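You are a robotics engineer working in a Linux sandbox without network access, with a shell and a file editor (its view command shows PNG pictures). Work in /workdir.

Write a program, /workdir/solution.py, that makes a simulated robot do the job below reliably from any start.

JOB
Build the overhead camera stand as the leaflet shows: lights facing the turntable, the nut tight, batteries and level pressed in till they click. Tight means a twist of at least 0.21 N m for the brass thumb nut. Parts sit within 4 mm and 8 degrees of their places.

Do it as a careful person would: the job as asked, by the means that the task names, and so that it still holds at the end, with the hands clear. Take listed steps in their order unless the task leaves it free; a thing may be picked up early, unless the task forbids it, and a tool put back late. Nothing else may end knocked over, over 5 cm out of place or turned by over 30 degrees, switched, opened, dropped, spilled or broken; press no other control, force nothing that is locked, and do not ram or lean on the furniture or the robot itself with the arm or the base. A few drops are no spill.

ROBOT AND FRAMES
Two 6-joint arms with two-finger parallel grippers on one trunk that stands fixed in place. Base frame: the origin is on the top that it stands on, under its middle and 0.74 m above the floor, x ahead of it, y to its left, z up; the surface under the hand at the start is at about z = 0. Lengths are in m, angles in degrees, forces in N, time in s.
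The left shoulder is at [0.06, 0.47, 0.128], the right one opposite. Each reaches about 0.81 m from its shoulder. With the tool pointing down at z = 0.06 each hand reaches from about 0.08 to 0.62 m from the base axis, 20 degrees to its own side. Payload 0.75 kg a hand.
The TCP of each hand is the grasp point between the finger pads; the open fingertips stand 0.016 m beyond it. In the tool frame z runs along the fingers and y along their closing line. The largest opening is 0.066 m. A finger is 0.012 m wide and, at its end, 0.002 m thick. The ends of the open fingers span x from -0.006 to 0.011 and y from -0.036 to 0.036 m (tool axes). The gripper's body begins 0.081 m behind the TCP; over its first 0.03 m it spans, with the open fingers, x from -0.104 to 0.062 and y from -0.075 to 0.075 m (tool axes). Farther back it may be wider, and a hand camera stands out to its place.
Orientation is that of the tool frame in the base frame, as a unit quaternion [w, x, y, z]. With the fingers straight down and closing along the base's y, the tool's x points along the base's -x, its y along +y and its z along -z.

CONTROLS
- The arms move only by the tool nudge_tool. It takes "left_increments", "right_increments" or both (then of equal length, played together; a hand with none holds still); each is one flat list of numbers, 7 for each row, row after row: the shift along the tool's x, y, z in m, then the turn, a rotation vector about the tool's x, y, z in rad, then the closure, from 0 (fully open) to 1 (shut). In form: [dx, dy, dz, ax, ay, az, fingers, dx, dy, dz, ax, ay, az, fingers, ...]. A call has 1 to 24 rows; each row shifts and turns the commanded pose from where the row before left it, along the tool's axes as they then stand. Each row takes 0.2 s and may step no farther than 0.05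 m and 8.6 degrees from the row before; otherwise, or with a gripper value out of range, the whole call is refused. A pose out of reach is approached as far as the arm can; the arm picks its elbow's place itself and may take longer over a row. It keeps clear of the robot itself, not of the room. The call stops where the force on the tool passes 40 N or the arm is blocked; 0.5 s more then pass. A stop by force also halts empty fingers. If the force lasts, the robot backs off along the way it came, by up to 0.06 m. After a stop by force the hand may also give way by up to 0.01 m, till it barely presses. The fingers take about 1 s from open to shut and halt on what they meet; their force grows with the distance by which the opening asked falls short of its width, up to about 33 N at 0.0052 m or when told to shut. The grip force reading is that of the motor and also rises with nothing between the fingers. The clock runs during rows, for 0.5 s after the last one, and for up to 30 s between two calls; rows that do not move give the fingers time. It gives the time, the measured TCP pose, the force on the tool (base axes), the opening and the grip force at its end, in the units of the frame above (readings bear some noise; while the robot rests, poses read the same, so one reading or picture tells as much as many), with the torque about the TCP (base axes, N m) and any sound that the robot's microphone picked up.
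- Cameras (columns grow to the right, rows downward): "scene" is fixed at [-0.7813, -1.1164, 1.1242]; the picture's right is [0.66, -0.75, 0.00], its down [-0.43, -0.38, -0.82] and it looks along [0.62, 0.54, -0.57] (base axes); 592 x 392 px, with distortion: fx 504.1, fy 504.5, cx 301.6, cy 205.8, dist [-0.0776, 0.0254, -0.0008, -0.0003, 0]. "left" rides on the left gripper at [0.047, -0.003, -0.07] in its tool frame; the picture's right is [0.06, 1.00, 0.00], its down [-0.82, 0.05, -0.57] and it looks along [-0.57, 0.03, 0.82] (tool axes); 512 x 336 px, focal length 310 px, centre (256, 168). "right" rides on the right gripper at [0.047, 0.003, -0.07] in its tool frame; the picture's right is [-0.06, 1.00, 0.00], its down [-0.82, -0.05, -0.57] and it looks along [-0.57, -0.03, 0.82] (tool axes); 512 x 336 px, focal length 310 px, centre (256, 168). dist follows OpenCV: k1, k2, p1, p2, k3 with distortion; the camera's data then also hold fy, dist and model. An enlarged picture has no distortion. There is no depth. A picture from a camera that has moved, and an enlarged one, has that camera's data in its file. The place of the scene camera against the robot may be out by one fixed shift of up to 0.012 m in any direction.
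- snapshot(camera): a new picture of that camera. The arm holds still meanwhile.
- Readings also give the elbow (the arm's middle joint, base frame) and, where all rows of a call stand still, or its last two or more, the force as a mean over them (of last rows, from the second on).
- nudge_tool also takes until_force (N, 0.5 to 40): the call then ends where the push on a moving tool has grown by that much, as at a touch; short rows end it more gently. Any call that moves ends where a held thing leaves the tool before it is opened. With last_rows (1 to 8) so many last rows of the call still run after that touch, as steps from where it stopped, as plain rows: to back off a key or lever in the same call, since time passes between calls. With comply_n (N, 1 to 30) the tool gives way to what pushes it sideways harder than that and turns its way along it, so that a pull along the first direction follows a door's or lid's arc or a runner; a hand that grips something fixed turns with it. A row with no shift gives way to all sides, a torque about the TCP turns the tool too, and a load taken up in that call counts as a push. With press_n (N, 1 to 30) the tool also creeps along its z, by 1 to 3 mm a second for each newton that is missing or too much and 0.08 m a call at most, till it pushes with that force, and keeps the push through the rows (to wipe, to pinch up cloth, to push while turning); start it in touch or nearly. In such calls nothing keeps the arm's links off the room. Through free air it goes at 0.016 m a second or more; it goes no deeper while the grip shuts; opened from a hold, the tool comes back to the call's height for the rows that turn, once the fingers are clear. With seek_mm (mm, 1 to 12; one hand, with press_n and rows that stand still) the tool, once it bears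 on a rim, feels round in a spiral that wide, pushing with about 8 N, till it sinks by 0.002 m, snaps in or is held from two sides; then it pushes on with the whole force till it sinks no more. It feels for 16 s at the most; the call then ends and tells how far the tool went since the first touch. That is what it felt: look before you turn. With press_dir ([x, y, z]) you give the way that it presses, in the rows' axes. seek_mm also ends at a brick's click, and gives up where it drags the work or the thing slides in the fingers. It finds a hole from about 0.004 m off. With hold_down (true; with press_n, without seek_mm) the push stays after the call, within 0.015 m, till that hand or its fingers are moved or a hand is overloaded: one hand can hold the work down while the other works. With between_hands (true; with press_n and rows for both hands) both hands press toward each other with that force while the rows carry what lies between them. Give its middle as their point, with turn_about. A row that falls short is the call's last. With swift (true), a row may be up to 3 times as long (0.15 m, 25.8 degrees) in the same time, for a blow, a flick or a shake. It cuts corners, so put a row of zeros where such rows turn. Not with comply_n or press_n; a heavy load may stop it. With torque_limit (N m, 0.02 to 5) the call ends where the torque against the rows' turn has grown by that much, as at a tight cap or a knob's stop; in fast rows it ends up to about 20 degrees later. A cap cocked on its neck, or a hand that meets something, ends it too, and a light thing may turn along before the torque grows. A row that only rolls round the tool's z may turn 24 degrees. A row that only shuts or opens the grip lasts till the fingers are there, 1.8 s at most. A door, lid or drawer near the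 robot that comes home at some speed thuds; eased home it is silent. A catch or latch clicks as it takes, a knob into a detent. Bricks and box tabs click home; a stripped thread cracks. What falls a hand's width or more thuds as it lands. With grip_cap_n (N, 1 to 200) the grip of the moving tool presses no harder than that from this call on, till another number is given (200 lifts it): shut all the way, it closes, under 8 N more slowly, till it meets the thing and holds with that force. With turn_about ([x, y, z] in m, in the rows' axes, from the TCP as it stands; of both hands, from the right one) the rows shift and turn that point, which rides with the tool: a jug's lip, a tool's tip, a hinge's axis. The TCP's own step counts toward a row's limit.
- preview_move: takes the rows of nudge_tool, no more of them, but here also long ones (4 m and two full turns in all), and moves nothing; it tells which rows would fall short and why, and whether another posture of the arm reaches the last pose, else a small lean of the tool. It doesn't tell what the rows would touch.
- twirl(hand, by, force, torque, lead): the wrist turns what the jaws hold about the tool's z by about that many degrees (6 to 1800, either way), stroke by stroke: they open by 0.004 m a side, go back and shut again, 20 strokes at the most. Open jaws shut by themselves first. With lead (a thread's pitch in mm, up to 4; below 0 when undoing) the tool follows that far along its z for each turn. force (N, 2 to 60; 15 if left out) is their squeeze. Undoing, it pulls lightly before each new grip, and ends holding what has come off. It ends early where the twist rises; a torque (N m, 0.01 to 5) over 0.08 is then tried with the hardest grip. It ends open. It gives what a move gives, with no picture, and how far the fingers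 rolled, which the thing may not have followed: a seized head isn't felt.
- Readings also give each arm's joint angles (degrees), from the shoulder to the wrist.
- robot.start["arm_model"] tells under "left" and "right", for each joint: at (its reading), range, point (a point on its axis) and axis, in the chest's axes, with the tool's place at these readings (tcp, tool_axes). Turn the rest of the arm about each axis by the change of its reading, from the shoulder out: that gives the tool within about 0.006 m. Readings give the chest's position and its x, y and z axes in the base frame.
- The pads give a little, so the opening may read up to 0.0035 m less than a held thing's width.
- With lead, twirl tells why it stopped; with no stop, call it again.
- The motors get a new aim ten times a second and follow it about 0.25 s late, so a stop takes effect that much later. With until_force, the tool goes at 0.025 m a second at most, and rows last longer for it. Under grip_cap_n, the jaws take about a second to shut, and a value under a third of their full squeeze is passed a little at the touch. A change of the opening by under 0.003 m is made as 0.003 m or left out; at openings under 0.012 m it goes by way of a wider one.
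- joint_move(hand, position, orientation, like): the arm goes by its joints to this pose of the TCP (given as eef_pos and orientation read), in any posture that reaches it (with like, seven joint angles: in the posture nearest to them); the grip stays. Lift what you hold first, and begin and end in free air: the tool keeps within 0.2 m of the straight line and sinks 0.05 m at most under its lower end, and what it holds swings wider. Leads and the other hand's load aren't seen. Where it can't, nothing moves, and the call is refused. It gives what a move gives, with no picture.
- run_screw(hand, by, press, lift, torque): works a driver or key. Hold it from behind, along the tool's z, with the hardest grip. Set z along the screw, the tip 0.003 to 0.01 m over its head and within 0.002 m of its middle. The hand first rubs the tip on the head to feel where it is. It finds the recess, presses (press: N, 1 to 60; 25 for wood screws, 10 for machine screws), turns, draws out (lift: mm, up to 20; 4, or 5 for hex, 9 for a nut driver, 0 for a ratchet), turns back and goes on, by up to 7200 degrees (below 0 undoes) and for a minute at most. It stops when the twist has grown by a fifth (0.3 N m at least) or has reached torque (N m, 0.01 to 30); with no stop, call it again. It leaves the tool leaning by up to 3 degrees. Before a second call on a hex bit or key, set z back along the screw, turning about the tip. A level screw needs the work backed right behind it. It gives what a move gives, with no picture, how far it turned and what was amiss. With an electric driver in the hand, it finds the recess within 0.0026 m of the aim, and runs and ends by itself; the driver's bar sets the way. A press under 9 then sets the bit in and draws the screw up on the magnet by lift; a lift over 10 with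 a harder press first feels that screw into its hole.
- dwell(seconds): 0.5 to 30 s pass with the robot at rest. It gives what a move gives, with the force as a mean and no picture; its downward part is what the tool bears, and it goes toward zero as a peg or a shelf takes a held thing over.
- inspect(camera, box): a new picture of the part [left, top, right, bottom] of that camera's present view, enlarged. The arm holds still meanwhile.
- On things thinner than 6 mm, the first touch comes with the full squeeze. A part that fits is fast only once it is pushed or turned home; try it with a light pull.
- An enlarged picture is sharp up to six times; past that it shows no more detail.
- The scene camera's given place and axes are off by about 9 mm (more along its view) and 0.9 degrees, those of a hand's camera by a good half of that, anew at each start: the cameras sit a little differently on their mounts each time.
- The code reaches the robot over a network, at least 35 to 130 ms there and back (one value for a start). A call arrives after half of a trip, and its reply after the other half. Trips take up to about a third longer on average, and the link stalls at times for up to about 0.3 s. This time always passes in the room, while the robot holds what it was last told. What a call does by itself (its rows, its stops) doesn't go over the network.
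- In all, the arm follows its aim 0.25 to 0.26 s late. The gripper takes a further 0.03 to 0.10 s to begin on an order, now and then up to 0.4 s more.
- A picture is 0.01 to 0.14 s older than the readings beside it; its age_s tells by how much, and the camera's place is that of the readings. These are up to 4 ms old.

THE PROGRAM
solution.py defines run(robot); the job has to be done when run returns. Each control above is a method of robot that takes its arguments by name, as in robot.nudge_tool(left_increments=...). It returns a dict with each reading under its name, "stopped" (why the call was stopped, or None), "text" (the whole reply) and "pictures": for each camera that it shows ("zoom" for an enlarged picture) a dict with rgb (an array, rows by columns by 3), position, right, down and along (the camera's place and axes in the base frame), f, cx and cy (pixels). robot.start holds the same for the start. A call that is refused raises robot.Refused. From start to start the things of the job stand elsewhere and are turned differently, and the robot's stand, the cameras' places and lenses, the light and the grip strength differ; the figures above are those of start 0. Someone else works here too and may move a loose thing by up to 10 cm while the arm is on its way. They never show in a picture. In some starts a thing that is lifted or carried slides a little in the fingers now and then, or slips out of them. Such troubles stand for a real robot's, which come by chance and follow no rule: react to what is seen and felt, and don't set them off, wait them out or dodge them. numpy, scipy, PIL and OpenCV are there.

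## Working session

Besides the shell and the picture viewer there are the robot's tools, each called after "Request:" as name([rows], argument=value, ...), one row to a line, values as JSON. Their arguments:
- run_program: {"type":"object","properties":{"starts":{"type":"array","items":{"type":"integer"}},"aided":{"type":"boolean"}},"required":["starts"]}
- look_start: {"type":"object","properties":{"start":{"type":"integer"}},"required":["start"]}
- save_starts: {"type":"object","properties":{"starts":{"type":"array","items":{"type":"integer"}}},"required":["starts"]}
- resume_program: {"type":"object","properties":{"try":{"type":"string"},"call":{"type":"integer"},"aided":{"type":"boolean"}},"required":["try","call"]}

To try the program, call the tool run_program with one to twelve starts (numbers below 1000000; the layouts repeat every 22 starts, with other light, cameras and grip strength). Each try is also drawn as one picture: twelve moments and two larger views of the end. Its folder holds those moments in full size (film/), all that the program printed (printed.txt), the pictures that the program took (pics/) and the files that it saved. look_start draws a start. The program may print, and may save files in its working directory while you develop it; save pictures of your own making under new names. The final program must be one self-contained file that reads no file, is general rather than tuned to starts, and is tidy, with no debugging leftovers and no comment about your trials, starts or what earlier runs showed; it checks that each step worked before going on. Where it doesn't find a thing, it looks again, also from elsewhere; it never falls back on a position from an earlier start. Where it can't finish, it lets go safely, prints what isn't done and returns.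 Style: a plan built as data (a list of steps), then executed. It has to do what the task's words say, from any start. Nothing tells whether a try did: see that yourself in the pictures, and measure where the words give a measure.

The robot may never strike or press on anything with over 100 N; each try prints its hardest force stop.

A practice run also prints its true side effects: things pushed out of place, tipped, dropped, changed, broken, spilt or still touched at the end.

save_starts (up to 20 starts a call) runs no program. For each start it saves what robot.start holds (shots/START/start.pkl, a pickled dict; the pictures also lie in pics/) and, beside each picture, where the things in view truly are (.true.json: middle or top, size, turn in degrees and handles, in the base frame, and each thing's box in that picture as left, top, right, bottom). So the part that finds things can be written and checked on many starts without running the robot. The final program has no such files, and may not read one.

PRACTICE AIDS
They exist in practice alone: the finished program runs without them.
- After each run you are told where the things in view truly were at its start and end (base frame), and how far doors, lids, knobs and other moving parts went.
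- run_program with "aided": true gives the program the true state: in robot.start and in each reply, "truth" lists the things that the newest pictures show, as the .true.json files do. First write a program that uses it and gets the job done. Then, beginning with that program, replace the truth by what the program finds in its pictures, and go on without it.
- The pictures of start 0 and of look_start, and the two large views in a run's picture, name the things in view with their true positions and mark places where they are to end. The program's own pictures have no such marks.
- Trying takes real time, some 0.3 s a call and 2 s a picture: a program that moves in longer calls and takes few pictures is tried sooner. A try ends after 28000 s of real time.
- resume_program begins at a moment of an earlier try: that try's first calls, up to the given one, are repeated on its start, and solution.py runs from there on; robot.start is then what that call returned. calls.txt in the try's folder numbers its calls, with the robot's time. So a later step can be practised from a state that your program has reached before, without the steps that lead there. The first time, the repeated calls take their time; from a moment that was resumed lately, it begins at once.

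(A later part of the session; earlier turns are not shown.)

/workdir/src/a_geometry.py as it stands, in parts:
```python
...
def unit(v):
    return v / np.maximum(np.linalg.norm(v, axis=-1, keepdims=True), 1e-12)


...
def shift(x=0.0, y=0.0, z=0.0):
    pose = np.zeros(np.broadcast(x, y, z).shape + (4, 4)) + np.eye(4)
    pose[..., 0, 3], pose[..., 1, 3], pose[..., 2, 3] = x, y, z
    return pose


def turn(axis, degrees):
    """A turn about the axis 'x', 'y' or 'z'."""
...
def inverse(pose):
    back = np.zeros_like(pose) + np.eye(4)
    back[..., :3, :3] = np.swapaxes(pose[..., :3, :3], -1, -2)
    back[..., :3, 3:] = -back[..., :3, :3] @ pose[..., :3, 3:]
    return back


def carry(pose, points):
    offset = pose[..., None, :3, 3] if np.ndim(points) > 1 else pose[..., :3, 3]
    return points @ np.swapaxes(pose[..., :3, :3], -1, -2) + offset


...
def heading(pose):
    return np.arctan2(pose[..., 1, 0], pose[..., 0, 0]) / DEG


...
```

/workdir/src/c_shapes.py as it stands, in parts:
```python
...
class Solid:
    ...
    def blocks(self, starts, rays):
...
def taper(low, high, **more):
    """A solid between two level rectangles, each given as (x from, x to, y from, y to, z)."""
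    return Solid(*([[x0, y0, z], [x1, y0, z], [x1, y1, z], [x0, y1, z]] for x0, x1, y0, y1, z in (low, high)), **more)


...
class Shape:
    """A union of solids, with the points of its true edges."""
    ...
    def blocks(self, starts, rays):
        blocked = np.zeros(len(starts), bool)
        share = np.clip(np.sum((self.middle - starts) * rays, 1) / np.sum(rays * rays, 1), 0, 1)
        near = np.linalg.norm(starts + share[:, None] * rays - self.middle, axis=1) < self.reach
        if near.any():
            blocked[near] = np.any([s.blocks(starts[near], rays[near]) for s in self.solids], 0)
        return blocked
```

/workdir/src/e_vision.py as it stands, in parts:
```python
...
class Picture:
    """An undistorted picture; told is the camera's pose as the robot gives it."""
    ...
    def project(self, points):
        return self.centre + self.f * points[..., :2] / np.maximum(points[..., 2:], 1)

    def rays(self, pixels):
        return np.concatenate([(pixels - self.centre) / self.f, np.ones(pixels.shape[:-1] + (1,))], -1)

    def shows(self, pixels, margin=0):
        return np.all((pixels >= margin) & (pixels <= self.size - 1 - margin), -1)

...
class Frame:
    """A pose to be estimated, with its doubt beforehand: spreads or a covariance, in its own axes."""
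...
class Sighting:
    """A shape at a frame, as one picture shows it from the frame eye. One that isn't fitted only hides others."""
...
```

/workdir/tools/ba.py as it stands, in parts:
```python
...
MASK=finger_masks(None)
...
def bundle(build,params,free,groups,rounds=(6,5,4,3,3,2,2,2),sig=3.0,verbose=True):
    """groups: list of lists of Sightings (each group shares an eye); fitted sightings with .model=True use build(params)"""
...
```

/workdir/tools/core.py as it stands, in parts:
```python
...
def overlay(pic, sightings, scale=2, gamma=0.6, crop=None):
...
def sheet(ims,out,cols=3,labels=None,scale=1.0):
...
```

View /workdir/pics/m2.png

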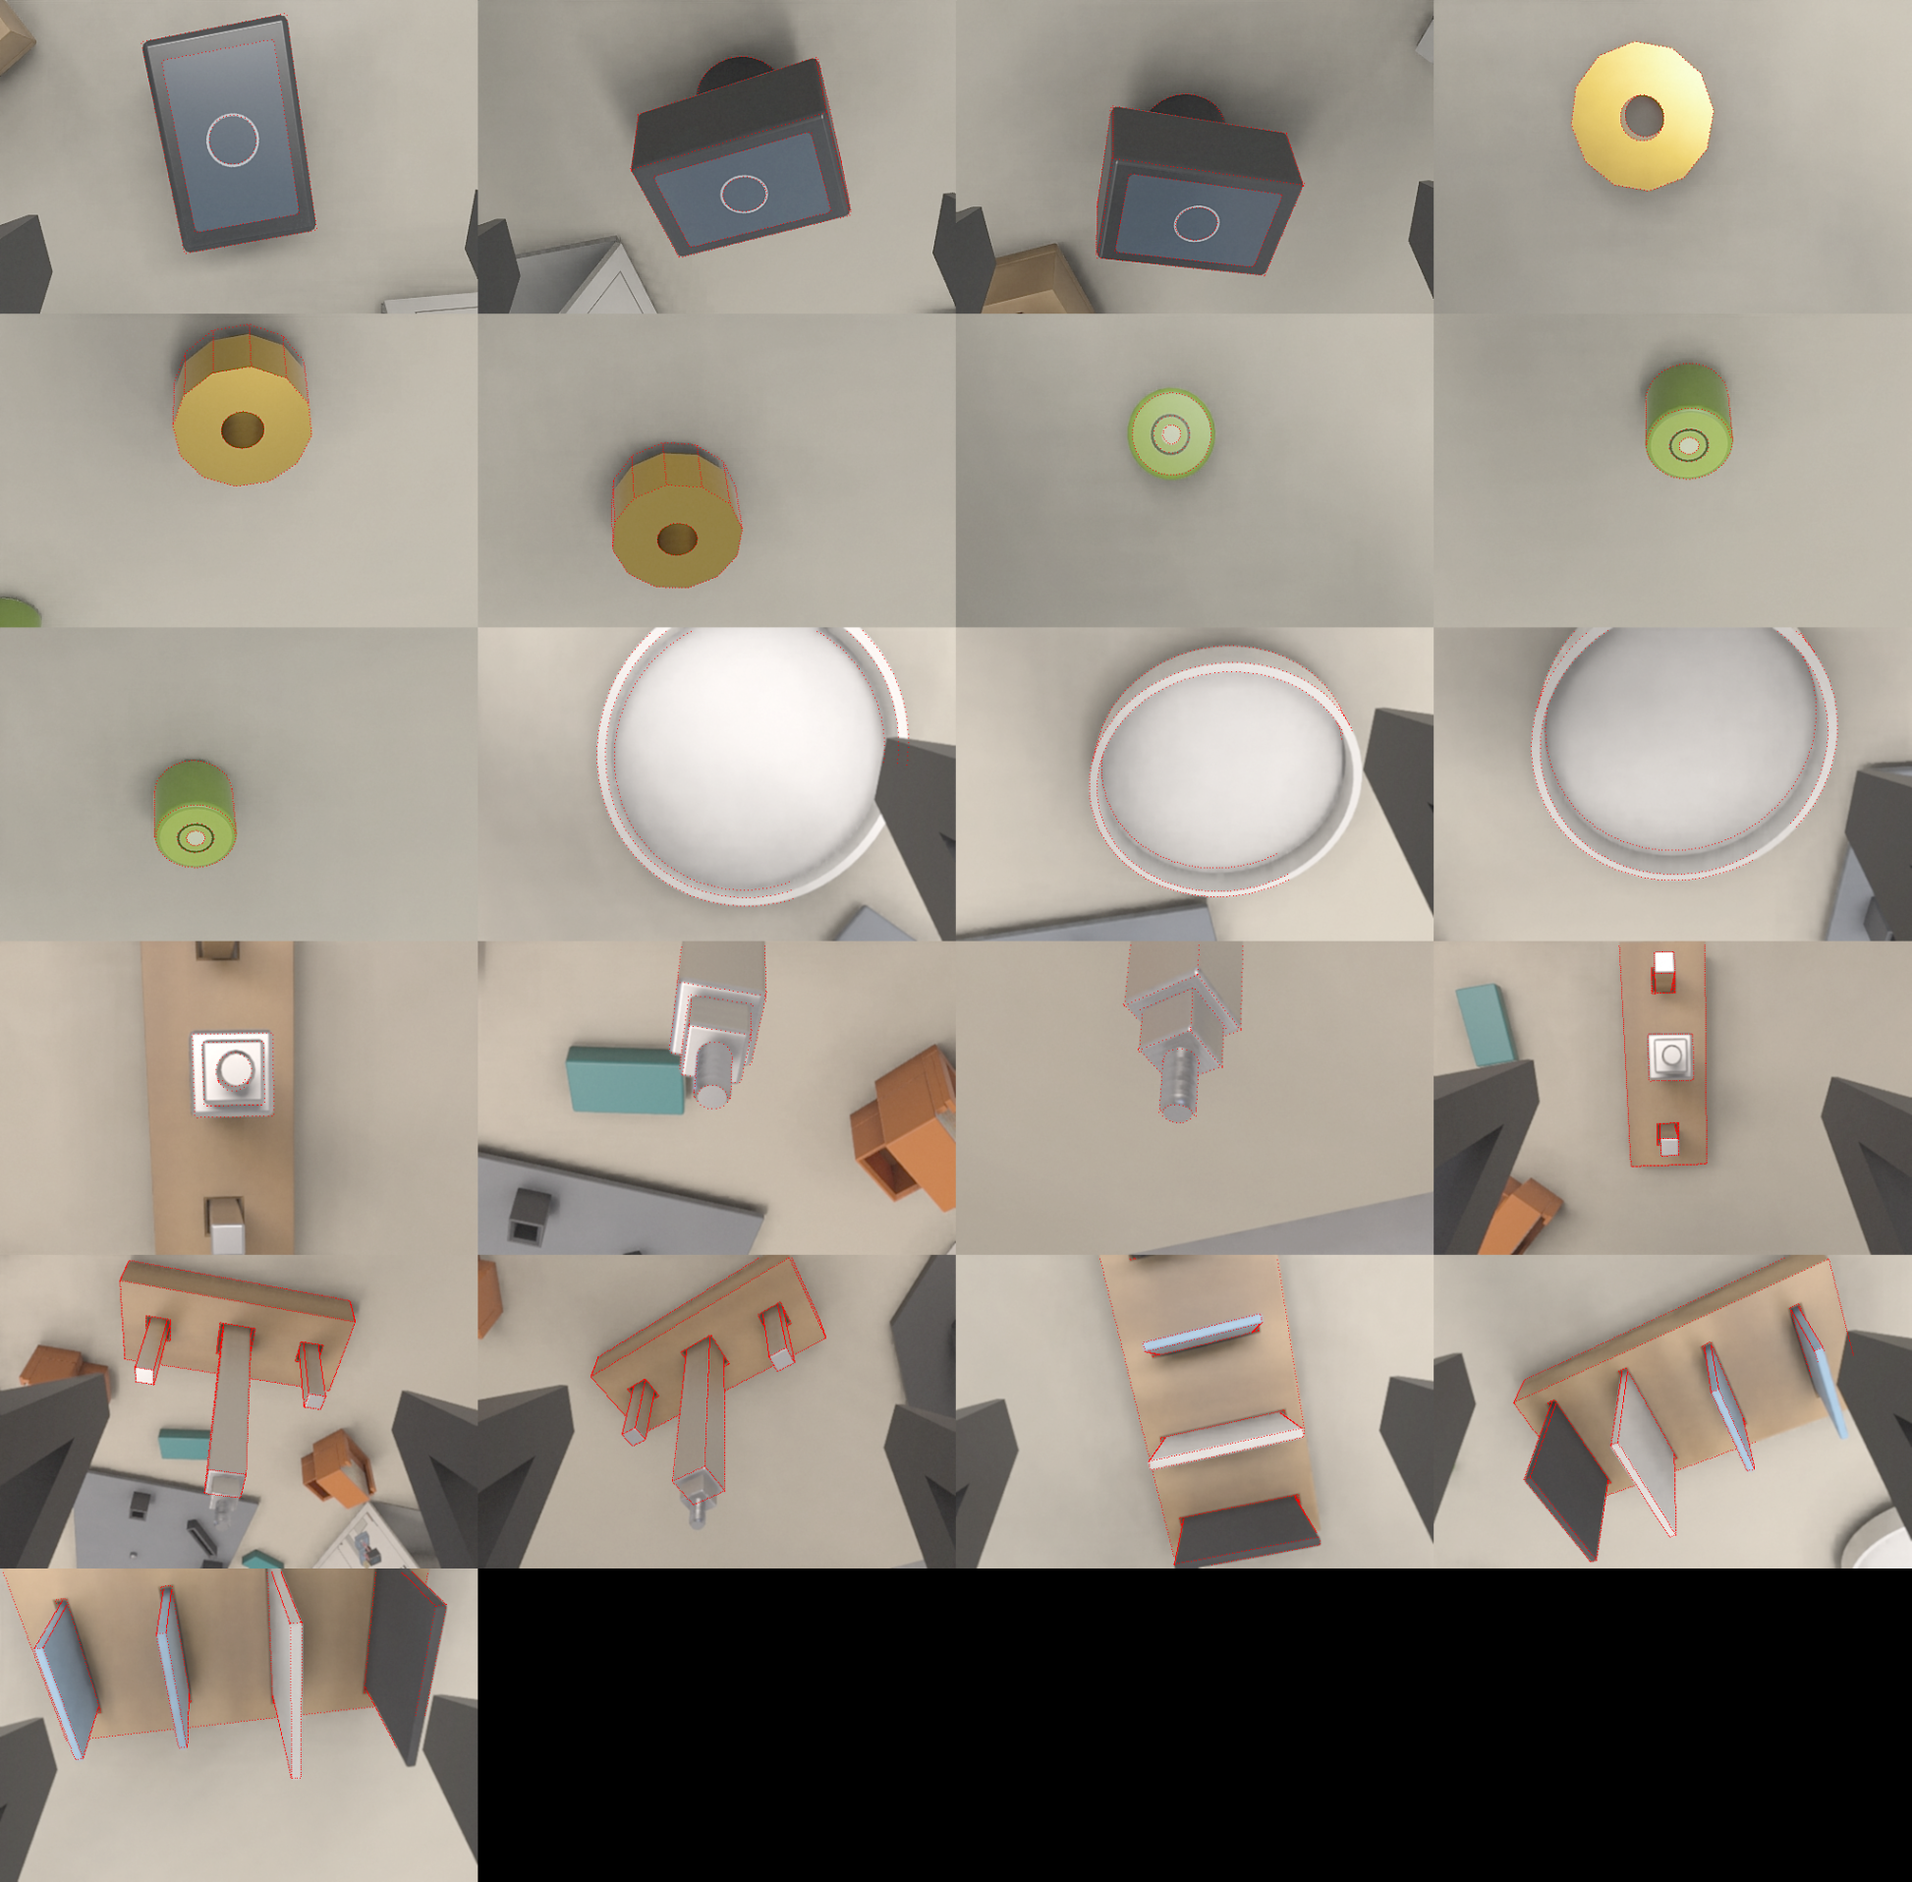

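```bash
cd /workdir
export OMP_NUM_THREADS=1 && python3 - <<'E'
import sys; sys.path.insert(0,'/workdir/tools')
from core import *
cal=pickle.load(open('/tmp/cal8.pkl','rb'))
ims=[];lab=[]
for k in(0,3,16):
    d=pickle.load(open(f'runs/008_start{k}/shots.pkl','rb'))
    c=[]
    for i,(s,E) in enumerate(zip(d['shots'],cal[k]['eyes'])):
        if s['tag'] in('cal','survey'):
            r=s['pic']['rgb'].astype(int); c.append((np.mean((r.min(2)>np.percentile(r[...,1],80)*.9)&(r[...,0]-r[...,2]<18)),i))
    for _,i in sorted(c)[::-1][:4]: ims.append(d['shots'][i]['pic']['rgb']); lab.append(f'{k}:{i}')
sheet(ims,'m1.png',4,labels=lab,scale=.9)
E
```

```text
(no output)
```

View /workdir/pics/m1.png

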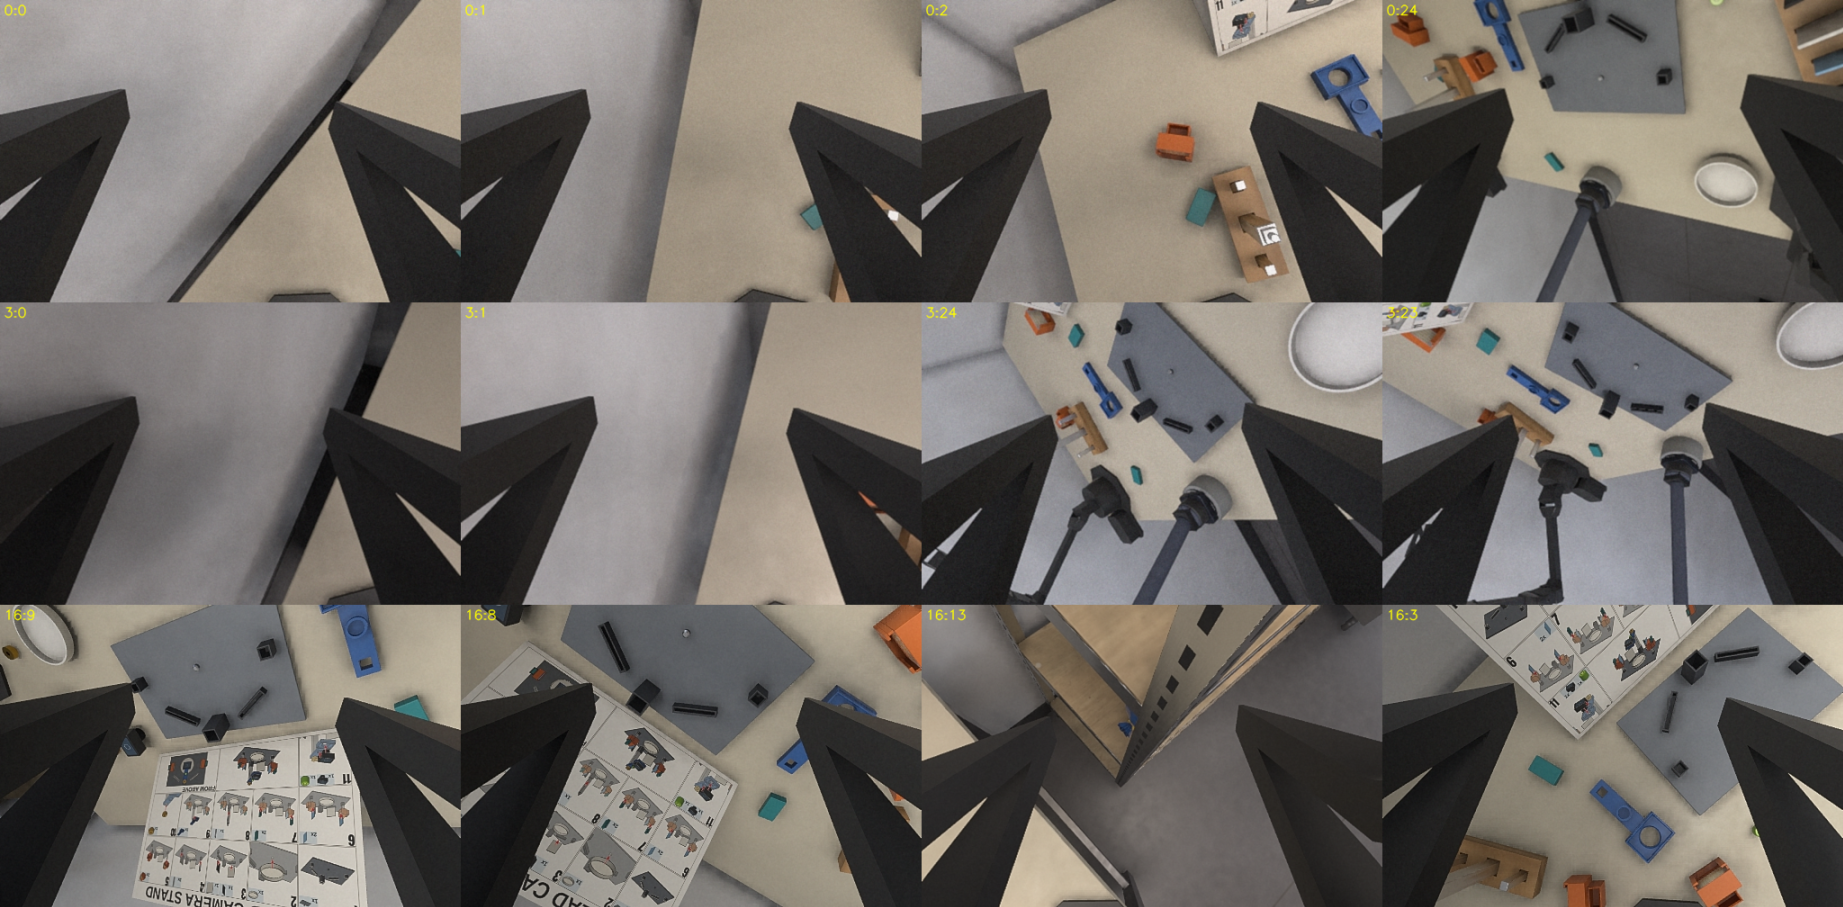

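```bash
cd /workdir && cat > /tmp/t13.py <<'E'
import sys; sys.path.insert(0,'/workdir/tools')
from ba import *
cal=pickle.load(open('/tmp/cal8.pkl','rb'))
d=pickle.load(open('runs/008_start16/shots.pkl','rb'))
p=Picture(d['shots'][9]['pic']); E=cal[16]['eyes'][9]
def ray(px): return E[:3,:3]@p.rays(np.array(px,float))
a,b=[E[:3,3]-ray(x)*E[2,3]/ray(x)[2] for x in((175.6,164),(375,139))]; print(a,b,np.linalg.norm(a-b))
u=unit(b-a); r=ray((145,326)); t=((a-E[:3,3])@u)/(r@u); c=E[:3,3]+t*r; print(c,np.linalg.norm(c-a))
pose=shift(*(a+b)/2)@turn('z',np.degrees(np.arctan2(-u[1],-u[0])))
def leaf(W=405,y1=140,z1=260,t=3,z0=1): return Shape(taper((-W/2,W/2,0,t,z0),(-W/2,W/2,y1,y1+t,z1)),spacing=4)
q=carry(inverse(pose),c); print(q)
body=Frame(pose,(10,10,.1,.01,.01,2)); G=[]
for i in (2,3,4,6,7,8,9,10,11,12,16,17,18,19,20,21,22,23,24,25):
    p=Picture(d['shots'][i]['pic']); eye=Frame(cal[16]['eyes'][i],(1.5,1.5,1,.2,.2,.2))
    s=Sighting(p,leaf(),body,eye); s.model=True; G.append([s,Sighting(p,MASK,Frame(np.eye(4)),Frame(np.eye(4)),False)])
P=dict(W=np.linalg.norm(a-b),y1=q[1],z1=q[2],t=3,z0=1)
P=bundle(leaf,P,['W','y1','z1'],G,rounds=(8,6,5,4,3,3,2,2),sig=20)
print(body.pose[:3,3],heading(body.pose))
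G.sort(key=lambda g:-g[0].trace.weight.sum())
sheet([overlay(g[0].picture,g,1) for g in G[:6]],'m1.png',3)
ims=[]
for k in(0,3,16):
    d=pickle.load(open(f'runs/008_start{k}/shots.pkl','rb'))
    X,Y=np.meshgrid(np.arange(850,-250,-3.),np.arange(950,-950,-3.),indexing='ij'); W=np.stack([X,Y,0*X],-1); acc=np.zeros(X.shape+(3,)); n=np.zeros(X.shape)
    for s,E in zip(d['shots'],cal[k]['eyes']):
        if s['tag']!='survey': continue
        p=Picture(s['pic']); c=carry(inverse(E),W.reshape(-1,3)); px=p.project(c); ok=(p.shows(px)&(c[:,2]>0)&~MASK.blocks(c,-c)).reshape(X.shape)
        im=cv2.remap(p.rgb,px.reshape(X.shape+(2,)).astype(np.float32),None,cv2.INTER_LINEAR); acc+=im*ok[...,None]; n+=ok
    im=(acc/np.maximum(n,1)[...,None]).astype(np.uint8)
    for x in range(-200,850,100): im[int((850-x)/3),::3]=(255,0,0) if x==0 else (0,160,0)
    for y in range(-900,950,100): im[::3,int((950-y)/3)]=(255,0,0) if y==0 else (0,160,0)
    ims.append(im)
sheet(ims,'m2.png',2,scale=1.3)
E
export OMP_NUM_THREADS=1; python3 /tmp/t13.py
```

```text
[399.86 -98.33   0.  ] [419.39 300.37   0.  ] 399.17316870999446
[ 561.33 -106.24  263.14] 308.8378234537664
[199.59 161.67 263.14]
W=392.64±0.54 y1=151.51±1.01 z1=261.00±0.64
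support [0.6  0.62 0.99 0.64 0.82 0.8  0.89 0.73 0.95 0.99 0.99 0.99 0.87 0.86 0.9  0.44 0.98 0.99]
[410.12 103.3    0.01] -91.61149610345214
```

View /workdir/pics/m1.png

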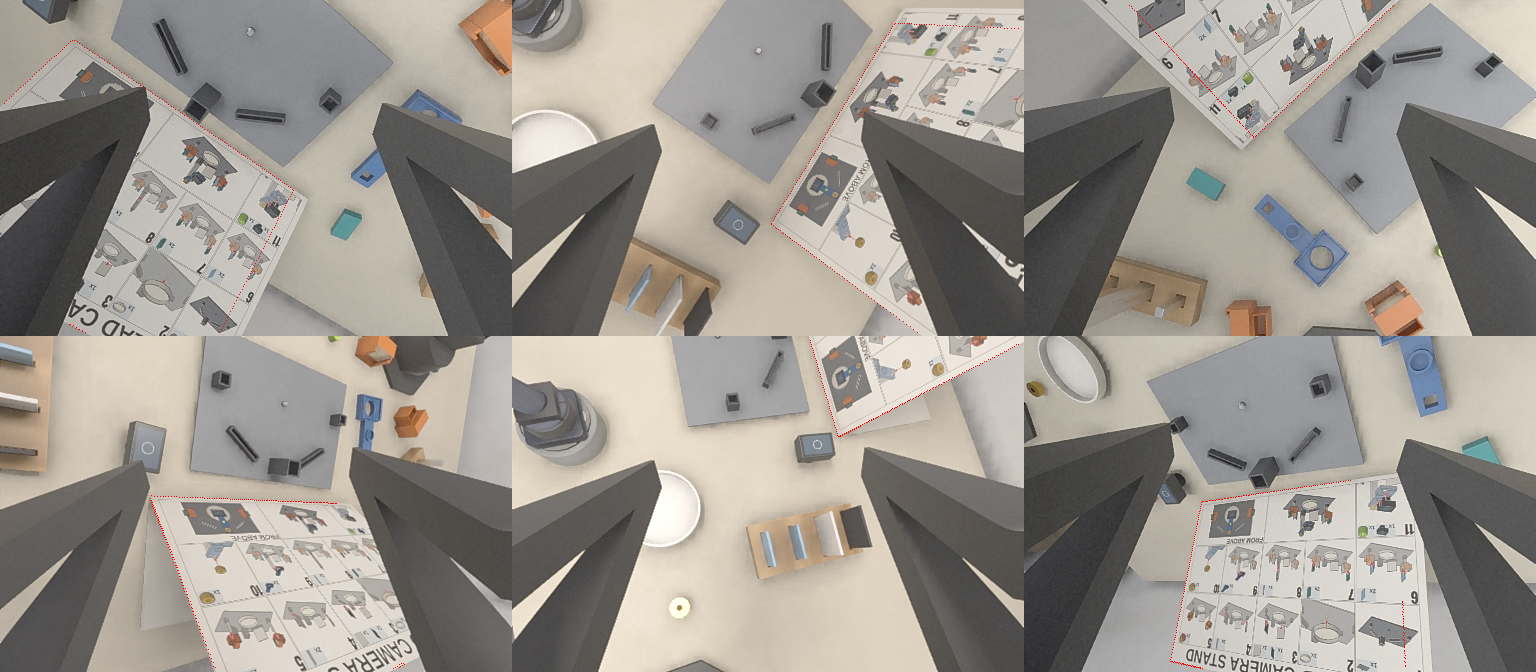

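View /workdir/pics/m2.png

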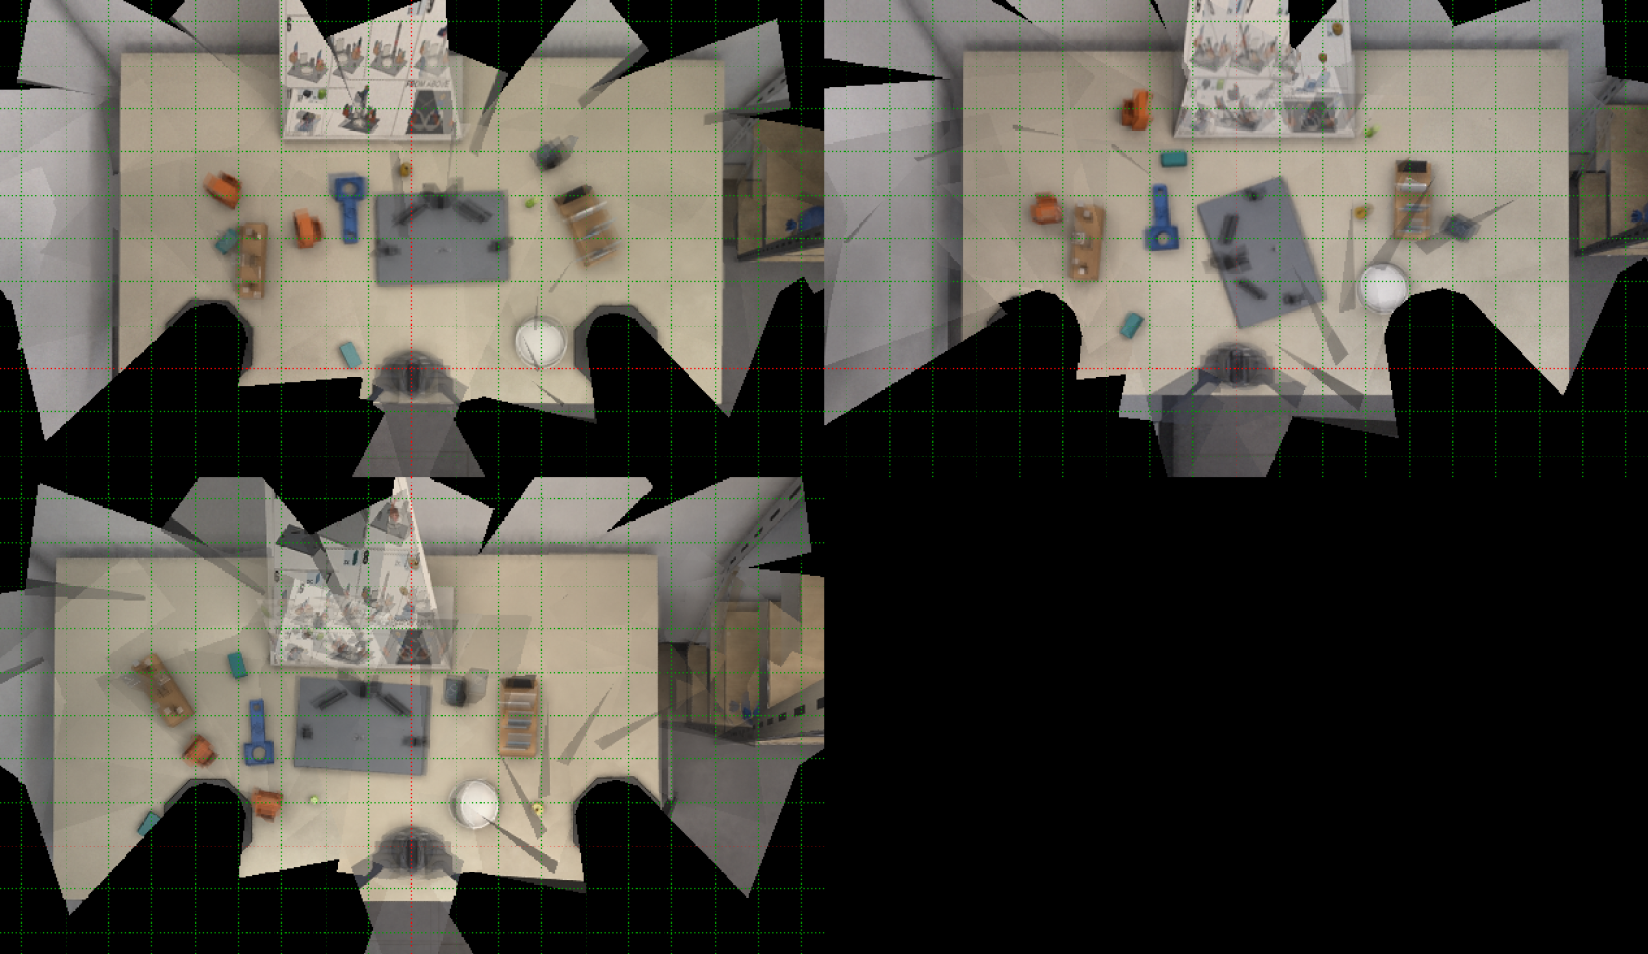

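```bash
cd /workdir; ls -la . src tools runs shots | head -120
```

```text
.:
total 44
drwxr-xr-x  8 agent agent 4096 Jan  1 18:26 .
drwxr-xr-x 22 root  root  4096 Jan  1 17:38 ..
drwxr-xr-x  2 agent agent 4096 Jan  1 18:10 pics
drwxr-xr-x 11 agent agent 4096 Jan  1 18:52 runs
drwxr-xr-x 22 agent agent 4096 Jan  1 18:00 shots
-rw-r--r--  1 agent agent 3724 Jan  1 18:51 solution.py
drwxr-xr-x  2 agent agent 4096 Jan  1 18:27 src
drwxr-xr-x  3 agent agent 4096 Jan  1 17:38 start0
drwxr-xr-x  3 agent agent 4096 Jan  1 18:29 tools

runs:
total 44
drwxr-xr-x 11 agent agent 4096 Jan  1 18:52 .
drwxr-xr-x  8 agent agent 4096 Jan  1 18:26 ..
drwxr-xr-x  3 agent agent 4096 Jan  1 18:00 002_start1
drwxr-xr-x  4 agent agent 4096 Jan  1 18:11 003_start11
drwxr-xr-x  4 agent agent 4096 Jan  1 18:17 004_start4
drwxr-xr-x  4 agent agent 4096 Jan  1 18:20 005_start4
drwxr-xr-x  4 agent agent 4096 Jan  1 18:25 006_start11
drwxr-xr-x  4 agent agent 4096 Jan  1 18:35 007_start11
drwxr-xr-x  4 agent agent 4096 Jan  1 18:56 008_start0
drwxr-xr-x  4 agent agent 4096 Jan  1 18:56 008_start16
drwxr-xr-x  4 agent agent 4096 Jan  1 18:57 008_start3

shots:
total 88
drwxr-xr-x 22 agent agent 4096 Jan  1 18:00 .
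drwxr-xr-x  8 agent agent 4096 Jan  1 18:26 ..
drwxr-xr-x  3 agent agent 4096 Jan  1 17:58 0
drwxr-xr-x  3 agent agent 4096 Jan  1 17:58 1
drwxr-xr-x  3 agent agent 4096 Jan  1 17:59 10
drwxr-xr-x  3 agent agent 4096 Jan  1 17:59 11
drwxr-xr-x  3 agent agent 4096 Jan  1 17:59 12
drwxr-xr-x  3 agent agent 4096 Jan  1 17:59 13
drwxr-xr-x  3 agent agent 4096 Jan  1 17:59 14
drwxr-xr-x  3 agent agent 4096 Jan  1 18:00 15
drwxr-xr-x  3 agent agent 4096 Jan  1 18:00 16
drwxr-xr-x  3 agent agent 4096 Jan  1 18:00 17
drwxr-xr-x  3 agent agent 4096 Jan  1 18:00 18
drwxr-xr-x  3 agent agent 4096 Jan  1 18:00 19
drwxr-xr-x  3 agent agent 4096 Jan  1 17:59 2
drwxr-xr-x  3 agent agent 4096 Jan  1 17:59 3
drwxr-xr-x  3 agent agent 4096 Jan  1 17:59 4
drwxr-xr-x  3 agent agent 4096 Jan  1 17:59 5
drwxr-xr-x  3 agent agent 4096 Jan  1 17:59 6
drwxr-xr-x  3 agent agent 4096 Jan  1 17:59 7
drwxr-xr-x  3 agent agent 4096 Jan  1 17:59 8
drwxr-xr-x  3 agent agent 4096 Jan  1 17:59 9

src:
total 40
drwxr-xr-x 2 agent agent  4096 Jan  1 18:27 .
drwxr-xr-x 8 agent agent  4096 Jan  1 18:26 ..
-rw-r--r-- 1 agent agent  2642 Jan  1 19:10 a_geometry.py
-rw-r--r-- 1 agent agent  2683 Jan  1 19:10 b_kinematics.py
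-rw-r--r-- 1 agent agent 10479 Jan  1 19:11 c_shapes.py
-rw-r--r-- 1 agent agent 11803 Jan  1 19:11 e_vision.py

tools:
total 36
drwxr-xr-x 3 agent agent 4096 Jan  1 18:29 .
drwxr-xr-x 8 agent agent 4096 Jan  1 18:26 ..
drwxr-xr-x 2 agent agent 4096 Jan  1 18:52 __pycache__
-rw-r--r-- 1 agent agent 4113 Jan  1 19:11 ba.py
-rw-r--r-- 1 agent agent 1498 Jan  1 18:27 core.py
-rw-r--r-- 1 agent agent 2587 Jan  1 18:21 dev0.py
-rw-r--r-- 1 agent agent 2867 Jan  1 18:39 dev1.py
-rw-r--r-- 1 agent agent  794 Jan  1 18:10 montage.py
```

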